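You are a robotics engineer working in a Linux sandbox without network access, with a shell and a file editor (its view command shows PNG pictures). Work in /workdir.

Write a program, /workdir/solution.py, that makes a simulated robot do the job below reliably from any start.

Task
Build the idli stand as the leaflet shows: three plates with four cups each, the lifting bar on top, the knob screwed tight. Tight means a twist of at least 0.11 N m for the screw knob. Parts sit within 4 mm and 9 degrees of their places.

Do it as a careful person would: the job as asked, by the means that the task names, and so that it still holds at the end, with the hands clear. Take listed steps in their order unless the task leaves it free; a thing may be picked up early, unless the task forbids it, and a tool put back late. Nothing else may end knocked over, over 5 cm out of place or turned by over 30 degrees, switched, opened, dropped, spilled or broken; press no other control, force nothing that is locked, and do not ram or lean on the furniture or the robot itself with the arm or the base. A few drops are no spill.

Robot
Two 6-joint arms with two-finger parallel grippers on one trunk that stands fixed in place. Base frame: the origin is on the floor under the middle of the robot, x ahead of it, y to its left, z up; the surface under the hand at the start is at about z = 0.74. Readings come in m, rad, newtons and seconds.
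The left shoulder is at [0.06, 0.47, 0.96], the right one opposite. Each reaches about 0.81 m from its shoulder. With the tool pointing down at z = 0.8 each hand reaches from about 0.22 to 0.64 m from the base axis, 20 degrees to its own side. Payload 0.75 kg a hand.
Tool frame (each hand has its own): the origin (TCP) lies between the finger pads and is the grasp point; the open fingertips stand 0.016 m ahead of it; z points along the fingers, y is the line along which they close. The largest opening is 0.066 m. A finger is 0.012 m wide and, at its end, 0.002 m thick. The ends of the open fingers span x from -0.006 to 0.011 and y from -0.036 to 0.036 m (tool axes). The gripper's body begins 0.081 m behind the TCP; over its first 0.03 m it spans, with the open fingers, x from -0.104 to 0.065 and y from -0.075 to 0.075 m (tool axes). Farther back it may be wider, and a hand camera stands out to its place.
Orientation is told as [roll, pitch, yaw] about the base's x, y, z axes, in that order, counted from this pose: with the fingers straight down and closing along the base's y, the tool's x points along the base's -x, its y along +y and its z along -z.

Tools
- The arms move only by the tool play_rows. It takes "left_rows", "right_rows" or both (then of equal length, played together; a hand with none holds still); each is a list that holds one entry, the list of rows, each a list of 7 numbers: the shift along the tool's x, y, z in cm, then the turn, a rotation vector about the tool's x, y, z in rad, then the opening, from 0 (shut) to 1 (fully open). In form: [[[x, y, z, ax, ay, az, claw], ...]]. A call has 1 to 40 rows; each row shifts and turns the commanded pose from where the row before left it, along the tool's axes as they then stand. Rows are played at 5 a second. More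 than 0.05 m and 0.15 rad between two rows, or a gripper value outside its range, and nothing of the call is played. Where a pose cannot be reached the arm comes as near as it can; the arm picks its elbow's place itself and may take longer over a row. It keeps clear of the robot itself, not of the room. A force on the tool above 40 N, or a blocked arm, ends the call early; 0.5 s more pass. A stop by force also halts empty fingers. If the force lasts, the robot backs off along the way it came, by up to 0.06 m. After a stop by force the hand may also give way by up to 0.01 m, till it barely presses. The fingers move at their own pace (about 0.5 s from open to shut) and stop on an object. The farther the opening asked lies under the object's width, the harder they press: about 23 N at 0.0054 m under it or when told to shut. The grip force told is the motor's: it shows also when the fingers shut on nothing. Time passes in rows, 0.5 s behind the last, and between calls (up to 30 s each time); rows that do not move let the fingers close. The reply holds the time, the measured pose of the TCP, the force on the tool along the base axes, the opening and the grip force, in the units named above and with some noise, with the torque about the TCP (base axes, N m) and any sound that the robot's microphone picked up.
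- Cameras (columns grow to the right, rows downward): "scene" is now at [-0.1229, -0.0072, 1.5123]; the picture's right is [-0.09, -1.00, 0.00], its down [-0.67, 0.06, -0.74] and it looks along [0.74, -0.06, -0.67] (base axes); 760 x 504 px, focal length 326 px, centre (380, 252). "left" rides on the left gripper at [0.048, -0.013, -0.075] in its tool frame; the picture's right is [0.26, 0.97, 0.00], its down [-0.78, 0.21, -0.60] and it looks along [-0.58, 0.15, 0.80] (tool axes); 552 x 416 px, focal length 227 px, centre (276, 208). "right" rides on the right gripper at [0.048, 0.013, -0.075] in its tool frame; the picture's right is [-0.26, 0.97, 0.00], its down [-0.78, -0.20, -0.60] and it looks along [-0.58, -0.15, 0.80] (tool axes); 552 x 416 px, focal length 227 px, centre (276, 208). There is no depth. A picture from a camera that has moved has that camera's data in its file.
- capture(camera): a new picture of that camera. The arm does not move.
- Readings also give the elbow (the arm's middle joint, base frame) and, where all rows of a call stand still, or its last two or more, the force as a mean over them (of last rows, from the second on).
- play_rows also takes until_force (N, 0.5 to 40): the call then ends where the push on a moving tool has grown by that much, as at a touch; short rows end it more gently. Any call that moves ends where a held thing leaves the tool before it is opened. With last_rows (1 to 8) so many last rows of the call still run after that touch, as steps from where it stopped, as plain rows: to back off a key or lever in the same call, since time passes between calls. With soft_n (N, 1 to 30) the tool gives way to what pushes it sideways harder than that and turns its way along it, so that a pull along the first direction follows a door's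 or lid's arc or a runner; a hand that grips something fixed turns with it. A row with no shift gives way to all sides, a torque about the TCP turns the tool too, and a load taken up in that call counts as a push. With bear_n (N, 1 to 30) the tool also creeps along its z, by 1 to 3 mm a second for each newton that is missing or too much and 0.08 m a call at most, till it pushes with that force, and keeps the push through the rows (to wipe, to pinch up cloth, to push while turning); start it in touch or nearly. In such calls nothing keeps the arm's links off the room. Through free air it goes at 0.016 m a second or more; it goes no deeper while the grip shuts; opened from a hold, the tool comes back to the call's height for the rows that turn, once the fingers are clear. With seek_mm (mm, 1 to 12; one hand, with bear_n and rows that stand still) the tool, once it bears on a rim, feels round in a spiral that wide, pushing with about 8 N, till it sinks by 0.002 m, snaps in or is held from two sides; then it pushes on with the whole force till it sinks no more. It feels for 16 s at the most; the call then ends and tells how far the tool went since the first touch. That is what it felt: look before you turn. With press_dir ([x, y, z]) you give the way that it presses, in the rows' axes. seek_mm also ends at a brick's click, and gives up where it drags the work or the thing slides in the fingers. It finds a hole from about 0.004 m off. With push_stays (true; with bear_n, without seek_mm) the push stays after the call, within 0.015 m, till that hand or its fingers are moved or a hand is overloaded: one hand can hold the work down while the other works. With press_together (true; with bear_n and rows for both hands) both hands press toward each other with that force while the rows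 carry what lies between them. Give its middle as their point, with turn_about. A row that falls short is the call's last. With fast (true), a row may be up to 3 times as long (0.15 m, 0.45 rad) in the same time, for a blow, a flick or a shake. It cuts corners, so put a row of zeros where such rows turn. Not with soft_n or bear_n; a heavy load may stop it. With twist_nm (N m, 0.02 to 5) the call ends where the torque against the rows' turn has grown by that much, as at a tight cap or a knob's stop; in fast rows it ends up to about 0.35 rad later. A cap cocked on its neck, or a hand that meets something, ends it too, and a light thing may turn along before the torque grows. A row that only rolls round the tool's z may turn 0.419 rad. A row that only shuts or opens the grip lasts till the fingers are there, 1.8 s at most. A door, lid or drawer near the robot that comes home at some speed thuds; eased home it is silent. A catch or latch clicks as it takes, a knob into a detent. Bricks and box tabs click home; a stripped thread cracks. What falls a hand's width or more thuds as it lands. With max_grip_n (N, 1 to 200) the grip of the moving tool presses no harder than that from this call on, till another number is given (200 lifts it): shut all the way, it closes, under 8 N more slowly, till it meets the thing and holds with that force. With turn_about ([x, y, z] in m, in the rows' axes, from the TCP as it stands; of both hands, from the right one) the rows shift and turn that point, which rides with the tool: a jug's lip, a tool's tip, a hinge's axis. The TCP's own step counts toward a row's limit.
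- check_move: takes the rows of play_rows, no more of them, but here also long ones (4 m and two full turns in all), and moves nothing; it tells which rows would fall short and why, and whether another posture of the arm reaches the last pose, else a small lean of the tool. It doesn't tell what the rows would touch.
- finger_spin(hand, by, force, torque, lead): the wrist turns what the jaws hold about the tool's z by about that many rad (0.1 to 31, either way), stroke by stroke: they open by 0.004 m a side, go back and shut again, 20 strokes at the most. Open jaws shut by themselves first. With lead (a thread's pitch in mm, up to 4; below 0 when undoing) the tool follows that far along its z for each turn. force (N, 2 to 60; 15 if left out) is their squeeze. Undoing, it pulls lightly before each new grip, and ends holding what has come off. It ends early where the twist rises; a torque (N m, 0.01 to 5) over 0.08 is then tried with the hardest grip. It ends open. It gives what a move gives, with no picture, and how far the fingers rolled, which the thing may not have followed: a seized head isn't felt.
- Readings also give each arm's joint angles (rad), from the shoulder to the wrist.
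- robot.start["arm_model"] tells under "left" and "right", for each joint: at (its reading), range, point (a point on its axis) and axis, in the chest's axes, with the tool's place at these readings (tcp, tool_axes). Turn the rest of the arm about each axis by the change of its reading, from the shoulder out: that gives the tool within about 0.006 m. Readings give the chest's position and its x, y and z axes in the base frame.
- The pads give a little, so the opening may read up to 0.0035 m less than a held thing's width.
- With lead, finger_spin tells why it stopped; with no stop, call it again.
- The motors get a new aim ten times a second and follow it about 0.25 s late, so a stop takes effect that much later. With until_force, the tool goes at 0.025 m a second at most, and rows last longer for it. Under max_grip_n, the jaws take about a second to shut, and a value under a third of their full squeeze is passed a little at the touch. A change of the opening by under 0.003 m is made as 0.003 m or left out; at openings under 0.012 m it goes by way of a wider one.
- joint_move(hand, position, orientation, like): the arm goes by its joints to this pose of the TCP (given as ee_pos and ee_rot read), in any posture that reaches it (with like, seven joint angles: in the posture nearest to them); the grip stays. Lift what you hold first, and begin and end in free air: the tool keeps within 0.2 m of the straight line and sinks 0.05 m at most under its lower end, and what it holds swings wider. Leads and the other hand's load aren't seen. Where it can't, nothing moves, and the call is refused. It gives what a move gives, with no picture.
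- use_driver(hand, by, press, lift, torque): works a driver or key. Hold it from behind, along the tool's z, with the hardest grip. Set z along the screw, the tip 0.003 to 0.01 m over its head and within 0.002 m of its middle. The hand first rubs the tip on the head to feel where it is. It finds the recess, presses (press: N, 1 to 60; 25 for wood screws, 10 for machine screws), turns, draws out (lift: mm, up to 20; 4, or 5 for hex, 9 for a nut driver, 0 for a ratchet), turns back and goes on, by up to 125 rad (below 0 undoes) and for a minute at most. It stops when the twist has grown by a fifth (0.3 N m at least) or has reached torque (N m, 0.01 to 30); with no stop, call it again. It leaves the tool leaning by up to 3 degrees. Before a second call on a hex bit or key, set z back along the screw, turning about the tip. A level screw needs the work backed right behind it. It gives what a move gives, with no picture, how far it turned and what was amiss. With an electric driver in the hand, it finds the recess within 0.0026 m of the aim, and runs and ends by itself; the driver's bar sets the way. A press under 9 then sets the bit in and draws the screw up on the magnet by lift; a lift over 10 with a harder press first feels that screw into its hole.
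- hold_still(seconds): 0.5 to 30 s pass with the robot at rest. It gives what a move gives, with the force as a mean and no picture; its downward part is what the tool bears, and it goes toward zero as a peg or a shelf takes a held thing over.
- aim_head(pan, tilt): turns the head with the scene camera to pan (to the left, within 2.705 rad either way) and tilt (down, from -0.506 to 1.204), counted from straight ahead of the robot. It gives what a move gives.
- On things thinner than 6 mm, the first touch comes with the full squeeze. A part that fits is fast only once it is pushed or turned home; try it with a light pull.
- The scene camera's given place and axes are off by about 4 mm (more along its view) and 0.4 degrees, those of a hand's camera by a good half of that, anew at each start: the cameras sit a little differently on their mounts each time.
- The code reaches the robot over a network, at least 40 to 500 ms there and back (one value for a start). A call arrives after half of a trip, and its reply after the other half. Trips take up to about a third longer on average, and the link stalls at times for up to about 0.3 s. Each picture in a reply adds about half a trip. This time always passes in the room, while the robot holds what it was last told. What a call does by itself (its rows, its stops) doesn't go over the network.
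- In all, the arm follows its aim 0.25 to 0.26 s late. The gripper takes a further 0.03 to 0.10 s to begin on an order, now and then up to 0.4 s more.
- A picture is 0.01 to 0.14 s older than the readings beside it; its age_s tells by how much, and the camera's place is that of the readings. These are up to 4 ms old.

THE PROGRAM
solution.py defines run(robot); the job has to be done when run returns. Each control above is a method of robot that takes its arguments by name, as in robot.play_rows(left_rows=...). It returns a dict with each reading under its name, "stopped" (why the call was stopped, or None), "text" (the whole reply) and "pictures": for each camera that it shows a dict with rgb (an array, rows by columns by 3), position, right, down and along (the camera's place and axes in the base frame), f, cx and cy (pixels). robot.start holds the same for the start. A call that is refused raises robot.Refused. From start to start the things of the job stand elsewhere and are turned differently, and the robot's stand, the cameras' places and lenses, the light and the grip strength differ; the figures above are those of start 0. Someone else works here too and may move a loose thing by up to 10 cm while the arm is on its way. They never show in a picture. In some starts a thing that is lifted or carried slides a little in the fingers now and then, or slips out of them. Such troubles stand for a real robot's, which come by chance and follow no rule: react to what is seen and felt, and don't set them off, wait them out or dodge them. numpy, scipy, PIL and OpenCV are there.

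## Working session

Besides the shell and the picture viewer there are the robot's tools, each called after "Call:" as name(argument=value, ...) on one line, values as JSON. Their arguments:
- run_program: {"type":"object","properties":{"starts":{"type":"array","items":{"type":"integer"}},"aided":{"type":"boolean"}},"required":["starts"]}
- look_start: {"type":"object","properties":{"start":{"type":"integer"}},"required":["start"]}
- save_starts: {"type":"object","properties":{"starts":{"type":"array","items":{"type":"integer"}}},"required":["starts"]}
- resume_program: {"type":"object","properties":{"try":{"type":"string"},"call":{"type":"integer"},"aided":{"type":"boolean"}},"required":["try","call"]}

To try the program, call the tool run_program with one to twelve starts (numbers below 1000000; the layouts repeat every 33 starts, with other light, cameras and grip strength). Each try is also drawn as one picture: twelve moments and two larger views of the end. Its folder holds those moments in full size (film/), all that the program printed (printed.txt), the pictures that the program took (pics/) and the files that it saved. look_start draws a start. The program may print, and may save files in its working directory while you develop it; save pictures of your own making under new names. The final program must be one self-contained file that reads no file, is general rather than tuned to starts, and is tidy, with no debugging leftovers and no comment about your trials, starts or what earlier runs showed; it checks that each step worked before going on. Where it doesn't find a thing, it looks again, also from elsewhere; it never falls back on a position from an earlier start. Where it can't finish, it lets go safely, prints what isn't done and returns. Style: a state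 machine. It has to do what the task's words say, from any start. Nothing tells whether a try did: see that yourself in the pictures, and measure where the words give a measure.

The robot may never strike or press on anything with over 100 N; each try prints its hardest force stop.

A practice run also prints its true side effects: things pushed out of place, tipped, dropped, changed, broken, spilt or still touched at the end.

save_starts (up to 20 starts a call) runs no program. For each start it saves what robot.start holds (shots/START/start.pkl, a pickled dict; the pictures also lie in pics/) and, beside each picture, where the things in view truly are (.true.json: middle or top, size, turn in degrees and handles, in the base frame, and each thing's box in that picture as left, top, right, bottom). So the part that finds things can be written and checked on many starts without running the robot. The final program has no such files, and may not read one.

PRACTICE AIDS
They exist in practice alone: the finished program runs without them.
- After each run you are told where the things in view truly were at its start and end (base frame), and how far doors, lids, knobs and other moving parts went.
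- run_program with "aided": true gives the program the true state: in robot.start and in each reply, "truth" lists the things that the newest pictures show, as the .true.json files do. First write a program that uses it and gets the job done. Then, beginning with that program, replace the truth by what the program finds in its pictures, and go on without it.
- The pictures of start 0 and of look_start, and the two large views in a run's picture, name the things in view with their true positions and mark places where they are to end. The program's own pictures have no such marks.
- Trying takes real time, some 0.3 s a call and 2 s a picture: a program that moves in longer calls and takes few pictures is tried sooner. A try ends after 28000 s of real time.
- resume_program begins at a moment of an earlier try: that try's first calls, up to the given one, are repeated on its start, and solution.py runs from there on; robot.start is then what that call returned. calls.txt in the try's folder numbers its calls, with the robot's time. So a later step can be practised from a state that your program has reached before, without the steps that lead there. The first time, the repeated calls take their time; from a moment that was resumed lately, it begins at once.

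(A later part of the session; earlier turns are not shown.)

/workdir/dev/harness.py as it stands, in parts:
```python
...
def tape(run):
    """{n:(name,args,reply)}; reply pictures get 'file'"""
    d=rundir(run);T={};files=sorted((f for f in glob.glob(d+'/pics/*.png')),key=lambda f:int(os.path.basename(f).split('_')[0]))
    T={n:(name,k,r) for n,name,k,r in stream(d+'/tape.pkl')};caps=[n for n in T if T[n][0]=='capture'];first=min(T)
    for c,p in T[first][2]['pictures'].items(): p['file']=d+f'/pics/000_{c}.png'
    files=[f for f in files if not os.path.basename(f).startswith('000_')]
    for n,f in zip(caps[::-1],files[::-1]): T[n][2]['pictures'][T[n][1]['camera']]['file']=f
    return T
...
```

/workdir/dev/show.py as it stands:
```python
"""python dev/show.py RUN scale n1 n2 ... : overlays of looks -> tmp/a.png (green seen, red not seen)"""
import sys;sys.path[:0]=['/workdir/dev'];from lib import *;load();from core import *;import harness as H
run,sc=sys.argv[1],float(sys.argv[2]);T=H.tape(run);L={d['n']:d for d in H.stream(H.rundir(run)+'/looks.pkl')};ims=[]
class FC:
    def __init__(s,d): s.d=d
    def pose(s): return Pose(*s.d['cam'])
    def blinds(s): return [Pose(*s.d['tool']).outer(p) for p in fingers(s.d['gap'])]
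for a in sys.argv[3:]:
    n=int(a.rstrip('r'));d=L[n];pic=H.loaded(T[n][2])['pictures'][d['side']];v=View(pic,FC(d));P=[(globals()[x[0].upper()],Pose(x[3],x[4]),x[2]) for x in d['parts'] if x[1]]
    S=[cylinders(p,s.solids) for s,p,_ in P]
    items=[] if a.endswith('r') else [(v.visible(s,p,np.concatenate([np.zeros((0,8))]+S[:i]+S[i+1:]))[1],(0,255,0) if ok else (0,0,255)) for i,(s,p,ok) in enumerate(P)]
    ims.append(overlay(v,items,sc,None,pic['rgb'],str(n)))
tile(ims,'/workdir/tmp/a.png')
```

```bash
cd /workdir; for d in runs/02[01]_*; do echo -n "$d "; grep -A22 "fetch.*K5.*seat 16" $d/log.txt | grep -A9 "carry -> lower" | grep "move" | awk '{printf "%s %s|", $5, substr($0, index($0,"miss")+5, 18)} END {print ""}' | cut -c1-200; done; for s in 26 19 12; do echo == $s; grep -v "  move" runs/021_start$s/log.txt | grep -B6 -A7 "RAISED.*\(not held\|not where\)" | cut -c1-150; done
```

```text
runs/020_start10 0.008 [-4.8  0.4  0.5] [|0.004 [-1.9  0.9 -2.6] [|0.004 [1.2 0.  2.8] [-0.|0.004 [-0.1 -0.7  0.6] [|0.007 [-0.2  1.8 -0.4] [|0.008 [-0.9 -0.1  3.3] [|
runs/020_start13 0.008 [-0.3  0.4 -1.7] [|0.007 [-0.2 -0.5 -0.3] [|0.008 [ 0.1  0.2 -0. ] [|0.035 [-0.8 -0.7 -2.6] [|0.035 [1.1 1.3 1. ] [ 0.|
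runs/020_start14 0.008 [-0.2  2.6  0.7] [|0.004 [ 0.5 -0.3 -1.5] [|0.004 [-0.4 -1.  -0.8] [|0.004 [-1.8  1.  -0.8] [|0.004 [0.3 0.1 0.2] [-0.|0.007 [ 0.1 -0.1  0.1] [|0.008 [ 1.1 -0.6 -1.1] [|
runs/020_start17 0.008 [ 1.5  1.2 -2. ] [|0.004 [ 0.8  1.  -0.4] [|0.004 [ 0.1  1.3 -1.3] [|0.004 [ 0.6 -0.8 -0.3] [|0.004 [ 0.2 -0.   1.2] [|0.007 [-0.3 -0.1  0.2] [|0.008 [ 0.   0.1 -0.5] [|
runs/020_start2 
runs/020_start20 0.008 [ 0.7 -0.1 -1.6] [|0.007 [-0.4 -0.6  0.2] [|0.008 [ 0.   0.2 -1.7] [|0.035 [ 0.  -0.3 -1. ] [|0.035 [ 0.8 -2.5  1.1] [|
runs/020_start25 0.008 [0.2 0.1 0.6] [0.1|0.004 [ 0.2 -0.1  1.2] [|0.007 [ 0.8  0.1 -0.5] [|0.008 [-0.7 -0.  -1.1] [|0.035 [-0.6 -1.5 -2.1] [|
runs/020_start31 0.008 [-0.7  0.5 -2.8] [|0.004 [-0.6  0.4 -2.4] [|0.004 [-0.5  0.2 -1.7] [|0.004 [ 0.7  0.8 -0.3] [|0.004 [ 0.1 -0.2  0.2] [|0.007 [ 0.2 -1.2  0.9] [|0.008 [-0.7  0.3  0.7] [|
runs/021_start11 
runs/021_start12 0.008 [-1.5 -0.3 -0.3] [|0.004 [-0.5  0.4  0.7] [|0.007 [-0.5 -0.2  0.8] [|0.008 [-1.   0.1 -0.1] [|0.035 [1.1 2.8 0.2] [ 0.|
runs/021_start15 0.008 [-0.8  1.1  0.2] [|0.004 [-0.2  1.3  0.3] [|0.004 [-0.  -0.  -1.3] [|0.004 [ 0.3  0.4 -1.3] [|0.004 [0.1 0.3 0.4] [-0.|0.007 [ 0.7 -0.5  0.3] [|0.008 [0.3 1.4 1.3] [ 0.|
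runs/021_start16 0.008 [-0.4  0.1  1.7] [|0.004 [-0.   0.5  0.5] [|0.007 [-0.6 -0.1  0.1] [|0.008 [-0.5  0.5 -0.2] [|0.035 [ 0.   1.9 -2.7] [|
runs/021_start18 0.008 [-0.6  0.8 -0.3] [|0.004 [ 0.3 -0.1 -0.8] [|0.007 [ 0.2 -1.3  0.2] [|0.008 [ 0.6  1.3 -0.1] [|0.035 [-0.6 -0.2  1.4] [|
runs/021_start19 0.008 [0.6 0.3 0.6] [-0.|0.004 [-0.3  0.1 -1.3] [|0.004 [-0.3  0.2 -1.3] [|0.004 [ 0.7 -0.2  1.9] [|0.004 [0.8 1.1 0.5] [-0.|0.007 [ 0.3  0.4 -0.3] [|0.008 [ 0.1  1.2 -2.4] [|
runs/021_start2 0.008 [0.4 1.3 1. ] [-0.|0.004 [-0.4  0.9 -0.4] [|0.004 [ 1.  -0.6  0.1] [|0.004 [ 0.5 -0.4  0.1] [|0.007 [0.3 0.4 1.6] [-0.|0.008 [-1.4  0.9 -3. ] [|
runs/021_start21 0.008 [-0.7 -0.4 -1.5] [|0.004 [-0.   0.9  0.4] [|0.004 [0.8 0.2 2. ] [-0.|0.004 [ 1.6  2.8 -3.2] [|0.004 [ 1.5 -2.4  5.2] [|0.007 [ 0.9 -1.6  7.3] [|0.008 [0.2 1.7 0.4] [0.4|
runs/021_start22 0.008 [ 0.3 -0.4 -0.3] [|0.007 [0.2 0.1 2.4] [-0.|0.008 [1.3 0.8 0.5] [0.2|0.035 [-1.8 -3.3 -0.6] [|0.035 [ 0.3 -0.3  2. ] [|
runs/021_start26 0.008 [0.1 1.2 0.5] [0. |0.004 [ 0.1  0.6 -1.7] [|0.004 [ 0.1 -0.8  2.2] [|0.004 [ 0.1 -0.7  2.2] [|0.004 [-0.3  0.5 -1.6] [|0.007 [ 0.  -0.2  0.6] [|0.008 [-1.1  2.6 -0.9] [|
runs/021_start27 0.008 [0.2 0.3 3.2] [ 0.|0.004 [ 0.2  0.7 -5.2] [|0.004 [0.2 0.1 0.3] [-0.|0.007 [0.3 0.1 1. ] [-0.|0.008 [-0.5  0.  -0.2] [|
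runs/021_start8 0.008 [-1.4  0.   0.7] [|0.004 [-0.2  0.3 -2.5] [|0.004 [ 1.5 -1.   1.9] [|0.004 [-0.5  0.9 -0.5] [|0.004 [-1.2  1.9 -0.9] [|0.007 [-0.1  0.2  0.5] [|0.008 [ 0.7  1.1 -1.9] [|
== 26
 111    274 verify -> choose cpu 0.3 miss 0.0 -0.0mm 0.0deg
 111    274 choose -> fetch cpu 0.6 C17 at [ 0.37  -0.214  0.745] tilt 51 right lean 32 worth 2.7 seat 3
 113    281    look r C17:44/3.8 C10:79/3.1 C14:72/5.4
 117    291 fetch -> carry cpu 0.6 gap 49.8 F [-0.6  0.6 -4.2]
 118    291    look r c17?:47/2.8 C10:80/2.0 C14:79/1.8
 119    291    look r c17?:39/9.5 C10:79 C14:76/1.3
 119    291 carry RAISED Trouble('the cup is not held as it was')
 119    291 recover -> carry cpu 0.0 
 120    291    look r C17:57/9.9 C10:82/3.4 C14:77
 123    306    look r P2:81/2.0 C17:65 c8?:29 c9?:35
 123    306 carry -> lower cpu 3.3 gap 49.8 F [-3.3 -7.   0.6]
 129    317 lower -> verify cpu 0.1 
 130    317    look r P2:79 C17:75/2.0 C6:52 C7:55/1.2 c8?:35
 130    317 verify -> choose cpu 0.5 miss 0.0 0.0mm 0.0deg
--
 194    467 choose -> fetch cpu 0.1 C9 at [ 0.565 -0.245  0.749] tilt 0 right lean 40 worth 3.9 seat 8
 196    473    look r C9:65/1.9 C10:65/3.1 C13:55/2.0 C16:57/2.0 c11?:50
 199    481 fetch -> carry cpu 0.6 gap 47.3 F [ 1.   0.5 -3. ]
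 200    481    look r C9:63 C10:72 C16:64/2.1 C14:55/2.1
 203    498    look r P1:77 c9?:38/2.9 B4:43
 204    498    look r P1:77 c9?:45/5.9 B4:45
 204    498 carry RAISED Trouble('the cup is not held as it was')
 204    498 recover -> carry cpu 0.0 
 205    498    look r P1:77 c9?:42/6.4 B4:45
 206    498    look r P1:78 c9?:43/6.1 B4:47
 206    498 carry RAISED Trouble('the cup is not held as it was')
 206    498 recover -> carry cpu 0.0 
 207    498    look r P1:78 c9?:36/6.3 B4:45
 210    520    look r C9:63/1.8 c15?:46/1.9 c13?:22
 210    520 carry -> set_down cpu 4.7 gap 47.3 F [-3.2 -4.1  0.3]
 214    527    look r C9:82/1.9 C15:60/1.5 c10?:48/1.2 c14?:38/1.8 c16?:31/1.4
 214    527 set_down -> choose cpu 0.6 
 214    527 choose -> fetch cpu 0.4 C9 at [ 0.432 -0.271  0.749] tilt 0 right lean 40 worth 3.3 seat 8
== 19
 135    359    look r S0:67/3.8 P1:76 C7:81/3.0 C6:69 C9:66/1.5
 135    359 verify -> choose cpu 0.3 miss 0.0 0.0mm 0.0deg
 135    359 choose -> fetch cpu 0.2 C11 at [ 0.517 -0.211  0.749] tilt 0 right lean 32 worth 3.8 seat 1
 137    369    look r C11:75/2.2 c16?:50 C10:59 C13:60 c8?:44/2.1 C15:71 C12:58
 140    377 fetch RAISED Trouble('the right arm was stopped: stopped in row 6 (right hand): the held thing left the tool; the commanded pose is now th
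 141    379 recover -> carry cpu 0.0 
 141    379 carry RAISED Trouble('the cup is not held as it was')
 143    383 recover -> choose cpu 0.0 
 143    383 choose -> search cpu 0.0 
 146    389    look r C10:84 C13:87/2.1 C15:85/1.5 C16:69 C17:67
 146    389 search -> choose cpu 2.2 
 146    389 choose -> fetch cpu 0.2 C11 at [ 0.519 -0.212  0.749] tilt 0 right lean 32 worth 3.4 seat 1
 148    396    look r C11:81/2.4 C10:65 C13:57 C16:51 C15:56/1.2 C14:70 C17:59
 151    404 fetch -> carry cpu 0.8 gap 48.0 F [-0.1 -0.4 -4.2]
== 12
 291    771 carry -> lower cpu 1.1 gap 47.9 F [0.2 1.5 2.6]
 295    780 lower -> verify cpu 0.0 
 296    780    look r P3:74 C15:65/2.7 C16:66/1.4 C14:63 C13:72 C12:60
 296    780 verify -> choose cpu 0.5 miss 0.0 0.0mm 0.0deg
 296    780 choose -> fetch cpu 0.1 B4 at [0.385 0.211 0.749] tilt 0 left lean 35 worth 3.5 seat 15
 299    791    look l b4?:-3 P3:72 c16?:29 c13?:19 c6?:30 c17?:36 c10?:37/1.3 K5:49 c9?:41/2.9 c11?:34/3.6 c8?:-22
 299    791 fetch RAISED Trouble('the bar is not where it was')
 301    797 recover -> choose cpu 0.0 
 301    797 choose -> examine cpu 0.0 
 303    802    look l B4:75/2.1 K5:53/1.5
 303    802 examine -> choose cpu 0.3 
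 303    802 choose -> fetch cpu 0.1 B4 at [0.357 0.265 0.749] tilt 0 left lean 25 worth 3.4 seat 15
 305    809    look l B4:62/1.3 K5:58/2.5
 309    819 fetch -> carry cpu 0.4 gap 22.4 F [ 0.3  0.  -3.7]
```

```bash
cd /workdir; python dev/show.py 021_start26 1.5 200 203 113 118; python - <<'E'
import sys;sys.path[:0]=['/workdir/dev'];import harness as H
T=H.tape('021_start21');
for n in sorted(T):
    r=T[n][2]
    if n>398 and not isinstance(r,str):
        k=[x for x in r.get('truth',[]) if 'knob' in x['name']]
        if k and T[n][0]=='capture': print(n,T[n][1],k[0]);
E
```

```text
399 {'camera': 'left'} {'name': 'screw knob', 'centre': [0.72, -0.072, 0.755], 'size': [0.032, 0.032, 0.026], 'yaw': -160.0, 'tilt': 49, 'foot_top_z': [0.73, 0.779]}
401 {'camera': 'left'} {'name': 'screw knob', 'centre': [0.72, -0.072, 0.755], 'size': [0.032, 0.032, 0.026], 'yaw': -160.0, 'tilt': 49, 'foot_top_z': [0.73, 0.779]}
406 {'camera': 'right'} {'name': 'screw knob', 'centre': [0.72, -0.072, 0.755], 'size': [0.032, 0.032, 0.026], 'yaw': -160.0, 'tilt': 49, 'foot_top_z': [0.73, 0.779]}
408 {'camera': 'right'} {'name': 'screw knob', 'centre': [0.72, -0.072, 0.755], 'size': [0.032, 0.032, 0.026], 'yaw': -160.0, 'tilt': 49, 'foot_top_z': [0.73, 0.779]}
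411 {'camera': 'left'} {'name': 'screw knob', 'centre': [0.72, -0.072, 0.755], 'size': [0.032, 0.032, 0.026], 'yaw': -160.0, 'tilt': 49, 'foot_top_z': [0.73, 0.779]}
413 {'camera': 'left'} {'name': 'screw knob', 'centre': [0.72, -0.072, 0.755], 'size': [0.032, 0.032, 0.026], 'yaw': -160.0, 'tilt': 49, 'foot_top_z': [0.73, 0.779]}
441 {'camera': 'right'} {'name': 'screw knob', 'centre': [0.72, -0.072, 0.755], 'size': [0.032, 0.032, 0.026], 'yaw': -160.0, 'tilt': 49, 'foot_top_z': [0.73, 0.779]}
443 {'camera': 'right'} {'name': 'screw knob', 'centre': [0.72, -0.072, 0.755], 'size': [0.032, 0.032, 0.026], 'yaw': -160.0, 'tilt': 49, 'foot_top_z': [0.73, 0.779]}
445 {'camera': 'right'} {'name': 'screw knob', 'centre': [0.72, -0.072, 0.755], 'size': [0.032, 0.032, 0.026], 'yaw': -160.0, 'tilt': 49, 'foot_top_z': [0.73, 0.779]}
447 {'camera': 'right'} {'name': 'screw knob', 'centre': [0.72, -0.072, 0.755], 'size': [0.032, 0.032, 0.026], 'yaw': -160.0, 'tilt': 49, 'foot_top_z': [0.73, 0.779]}
451 {'camera': 'right'} {'name': 'screw knob', 'centre': [0.72, -0.072, 0.755], 'size': [0.032, 0.032, 0.026], 'yaw': -160.0, 'tilt': 49, 'foot_top_z': [0.73, 0.779]}
453 {'camera': 'right'} {'name': 'screw knob', 'centre': [0.72, -0.072, 0.755], 'size': [0.032, 0.032, 0.026], 'yaw': -160.0, 'tilt': 49, 'foot_top_z': [0.73, 0.779]}
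455 {'camera': 'right'} {'name': 'screw knob', 'centre': [0.72, -0.072, 0.755], 'size': [0.032, 0.032, 0.026], 'yaw': -160.0, 'tilt': 49, 'foot_top_z': [0.73, 0.779]}
457 {'camera': 'right'} {'name': 'screw knob', 'centre': [0.72, -0.072, 0.755], 'size': [0.032, 0.032, 0.026], 'yaw': -160.0, 'tilt': 49, 'foot_top_z': [0.73, 0.779]}
459 {'camera': 'right'} {'name': 'screw knob', 'centre': [0.72, -0.072, 0.755], 'size': [0.032, 0.032, 0.026], 'yaw': -160.0, 'tilt': 49, 'foot_top_z': [0.73, 0.779]}
461 {'camera': 'right'} {'name': 'screw knob', 'centre': [0.72, -0.072, 0.755], 'size': [0.032, 0.032, 0.026], 'yaw': -160.0, 'tilt': 49, 'foot_top_z': [0.73, 0.779]}
464 {'camera': 'left'} {'name': 'screw knob', 'centre': [0.72, -0.072, 0.755], 'size': [0.032, 0.032, 0.026], 'yaw': -160.0, 'tilt': 49, 'foot_top_z': [0.73, 0.779]}
466 {'camera': 'left'} {'name': 'screw knob', 'centre': [0.72, -0.072, 0.755], 'size': [0.032, 0.032, 0.026], 'yaw': -160.0, 'tilt': 49, 'foot_top_z': [0.73, 0.779]}
473 {'camera': 'right'} {'name': 'screw knob', 'centre': [0.72, -0.072, 0.755], 'size': [0.032, 0.032, 0.026], 'yaw': -160.0, 'tilt': 49, 'foot_top_z': [0.73, 0.779]}
475 {'camera': 'scene'} {'name': 'screw knob', 'centre': [0.72, -0.072, 0.755], 'size': [0.032, 0.032, 0.026], 'yaw': -160.0, 'tilt': 49, 'foot_top_z': [0.73, 0.779]}
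477 {'camera': 'left'} {'name': 'screw knob', 'centre': [0.72, -0.072, 0.755], 'size': [0.032, 0.032, 0.026], 'yaw': -160.0, 'tilt': 49, 'foot_top_z': [0.73, 0.779]}
479 {'camera': 'left'} {'name': 'screw knob', 'centre': [0.72, -0.072, 0.755], 'size': [0.032, 0.032, 0.026], 'yaw': -160.0, 'tilt': 49, 'foot_top_z': [0.73, 0.779]}
481 {'camera': 'left'} {'name': 'screw knob', 'centre': [0.72, -0.072, 0.755], 'size': [0.032, 0.032, 0.026], 'yaw': -160.0, 'tilt': 49, 'foot_top_z': [0.73, 0.779]}
483 {'camera': 'left'} {'name': 'screw knob', 'centre': [0.72, -0.072, 0.755], 'size': [0.032, 0.032, 0.026], 'yaw': -160.0, 'tilt': 49, 'foot_top_z': [0.73, 0.779]}
485 {'camera': 'left'} {'name': 'screw knob', 'centre': [0.72, -0.072, 0.755], 'size': [0.032, 0.032, 0.026], 'yaw': -160.0, 'tilt': 49, 'foot_top_z': [0.73, 0.779]}
487 {'camera': 'left'} {'name': 'screw knob', 'centre': [0.72, -0.072, 0.755], 'size': [0.032, 0.032, 0.026], 'yaw': -160.0, 'tilt': 49, 'foot_top_z': [0.73, 0.779]}
489 {'camera': 'left'} {'name': 'screw knob', 'centre': [0.72, -0.072, 0.755], 'size': [0.032, 0.032, 0.026], 'yaw': -160.0, 'tilt': 49, 'foot_top_z': [0.73, 0.779]}
493 {'camera': 'left'} {'name': 'screw knob', 'centre': [0.72, -0.072, 0.755], 'size': [0.032, 0.032, 0.026], 'yaw': -160.0, 'tilt': 49, 'foot_top_z': [0.73, 0.779]}
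495 {'camera': 'left'} {'name': 'screw knob', 'centre': [0.72, -0.072, 0.755], 'size': [0.032, 0.032, 0.026], 'yaw': -160.0, 'tilt': 49, 'foot_top_z': [0.73, 0.779]}
497 {'camera': 'left'} {'name': 'screw knob', 'centre': [0.72, -0.072, 0.755], 'size': [0.032, 0.032, 0.026], 'yaw': -160.0, 'tilt': 49, 'foot_top_z': [0.73, 0.779]}
502 {'camera': 'right'} {'name': 'screw knob', 'centre': [0.72, -0.072, 0.755], 'size': [0.032, 0.032, 0.026], 'yaw': -160.0, 'tilt': 49, 'foot_top_z': [0.73, 0.779]}
508 {'camera': 'right'} {'name': 'screw knob', 'centre': [0.72, -0.072, 0.755], 'size': [0.032, 0.032, 0.026], 'yaw': -160.0, 'tilt': 49, 'foot_top_z': [0.73, 0.779]}
510 {'camera': 'right'} {'name': 'screw knob', 'centre': [0.72, -0.072, 0.755], 'size': [0.032, 0.032, 0.026], 'yaw': -160.0, 'tilt': 49, 'foot_top_z': [0.73, 0.779]}
512 {'camera': 'right'} {'name': 'screw knob', 'centre': [0.72, -0.072, 0.755], 'size': [0.032, 0.032, 0.026], 'yaw': -160.0, 'tilt': 49, 'foot_top_z': [0.73, 0.779]}
514 {'camera': 'right'} {'name': 'screw knob', 'centre': [0.72, -0.072, 0.755], 'size': [0.032, 0.032, 0.026], 'yaw': -160.0, 'tilt': 49, 'foot_top_z': [0.73, 0.779]}
517 {'camera': 'left'} {'name': 'screw knob', 'centre': [0.72, -0.072, 0.755], 'size': [0.032, 0.032, 0.026], 'yaw': -160.0, 'tilt': 49, 'foot_top_z': [0.73, 0.779]}
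519 {'camera': 'left'} {'name': 'screw knob', 'centre': [0.72, -0.072, 0.755], 'size': [0.032, 0.032, 0.026], 'yaw': -160.0, 'tilt': 49, 'foot_top_z': [0.73, 0.779]}
526 {'camera': 'right'} {'name': 'screw knob', 'centre': [0.72, -0.072, 0.755], 'size': [0.032, 0.032, 0.026], 'yaw': -160.0, 'tilt': 49, 'foot_top_z': [0.73, 0.779]}
528 {'camera': 'scene'} {'name': 'screw knob', 'centre': [0.72, -0.072, 0.755], 'size': [0.032, 0.032, 0.026], 'yaw': -160.0, 'tilt': 49, 'foot_top_z': [0.73, 0.779]}
532 {'camera': 'left'} {'name': 'screw knob', 'centre': [0.72, -0.072, 0.755], 'size': [0.032, 0.032, 0.026], 'yaw': -160.0, 'tilt': 49, 'foot_top_z': [0.73, 0.779]}
540 {'camera': 'left'} {'name': 'screw knob', 'centre': [0.72, -0.072, 0.755], 'size': [0.032, 0.032, 0.026], 'yaw': -160.0, 'tilt': 49, 'foot_top_z': [0.73, 0.779]}
546 {'camera': 'left'} {'name': 'screw knob', 'centre': [0.72, -0.072, 0.755], 'size': [0.032, 0.032, 0.026], 'yaw': -160.0, 'tilt': 49, 'foot_top_z': [0.73, 0.779]}
549 {'camera': 'right'} {'name': 'screw knob', 'centre': [0.72, -0.072, 0.755], 'size': [0.032, 0.032, 0.026], 'yaw': -160.0, 'tilt': 49, 'foot_top_z': [0.73, 0.779]}
551 {'camera': 'right'} {'name': 'screw knob', 'centre': [0.72, -0.072, 0.755], 'size': [0.032, 0.032, 0.026], 'yaw': -160.0, 'tilt': 49, 'foot_top_z': [0.73, 0.779]}
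553 {'camera': 'right'} {'name': 'screw knob', 'centre': [0.72, -0.072, 0.755], 'size': [0.032, 0.032, 0.026], 'yaw': -160.0, 'tilt': 49, 'foot_top_z': [0.73, 0.779]}
555 {'camera': 'right'} {'name': 'screw knob', 'centre': [0.72, -0.072, 0.755], 'size': [0.032, 0.032, 0.026], 'yaw': -160.0, 'tilt': 49, 'foot_top_z': [0.73, 0.779]}
557 {'camera': 'right'} {'name': 'screw knob', 'centre': [0.72, -0.072, 0.755], 'size': [0.032, 0.032, 0.026], 'yaw': -160.0, 'tilt': 49, 'foot_top_z': [0.73, 0.779]}
559 {'camera': 'right'} {'name': 'screw knob', 'centre': [0.72, -0.072, 0.755], 'size': [0.032, 0.032, 0.026], 'yaw': -160.0, 'tilt': 49, 'foot_top_z': [0.73, 0.779]}
561 {'camera': 'right'} {'name': 'screw knob', 'centre': [0.72, -0.072, 0.755], 'size': [0.032, 0.032, 0.026], 'yaw': -160.0, 'tilt': 49, 'foot_top_z': [0.73, 0.779]}
563 {'camera': 'right'} {'name': 'screw knob', 'centre': [0.72, -0.072, 0.755], 'size': [0.032, 0.032, 0.026], 'yaw': -160.0, 'tilt': 49, 'foot_top_z': [0.73, 0.779]}
565 {'camera': 'right'} {'name': 'screw knob', 'centre': [0.72, -0.072, 0.755], 'size': [0.032, 0.032, 0.026], 'yaw': -160.0, 'tilt': 49, 'foot_top_z': [0.73, 0.779]}
```

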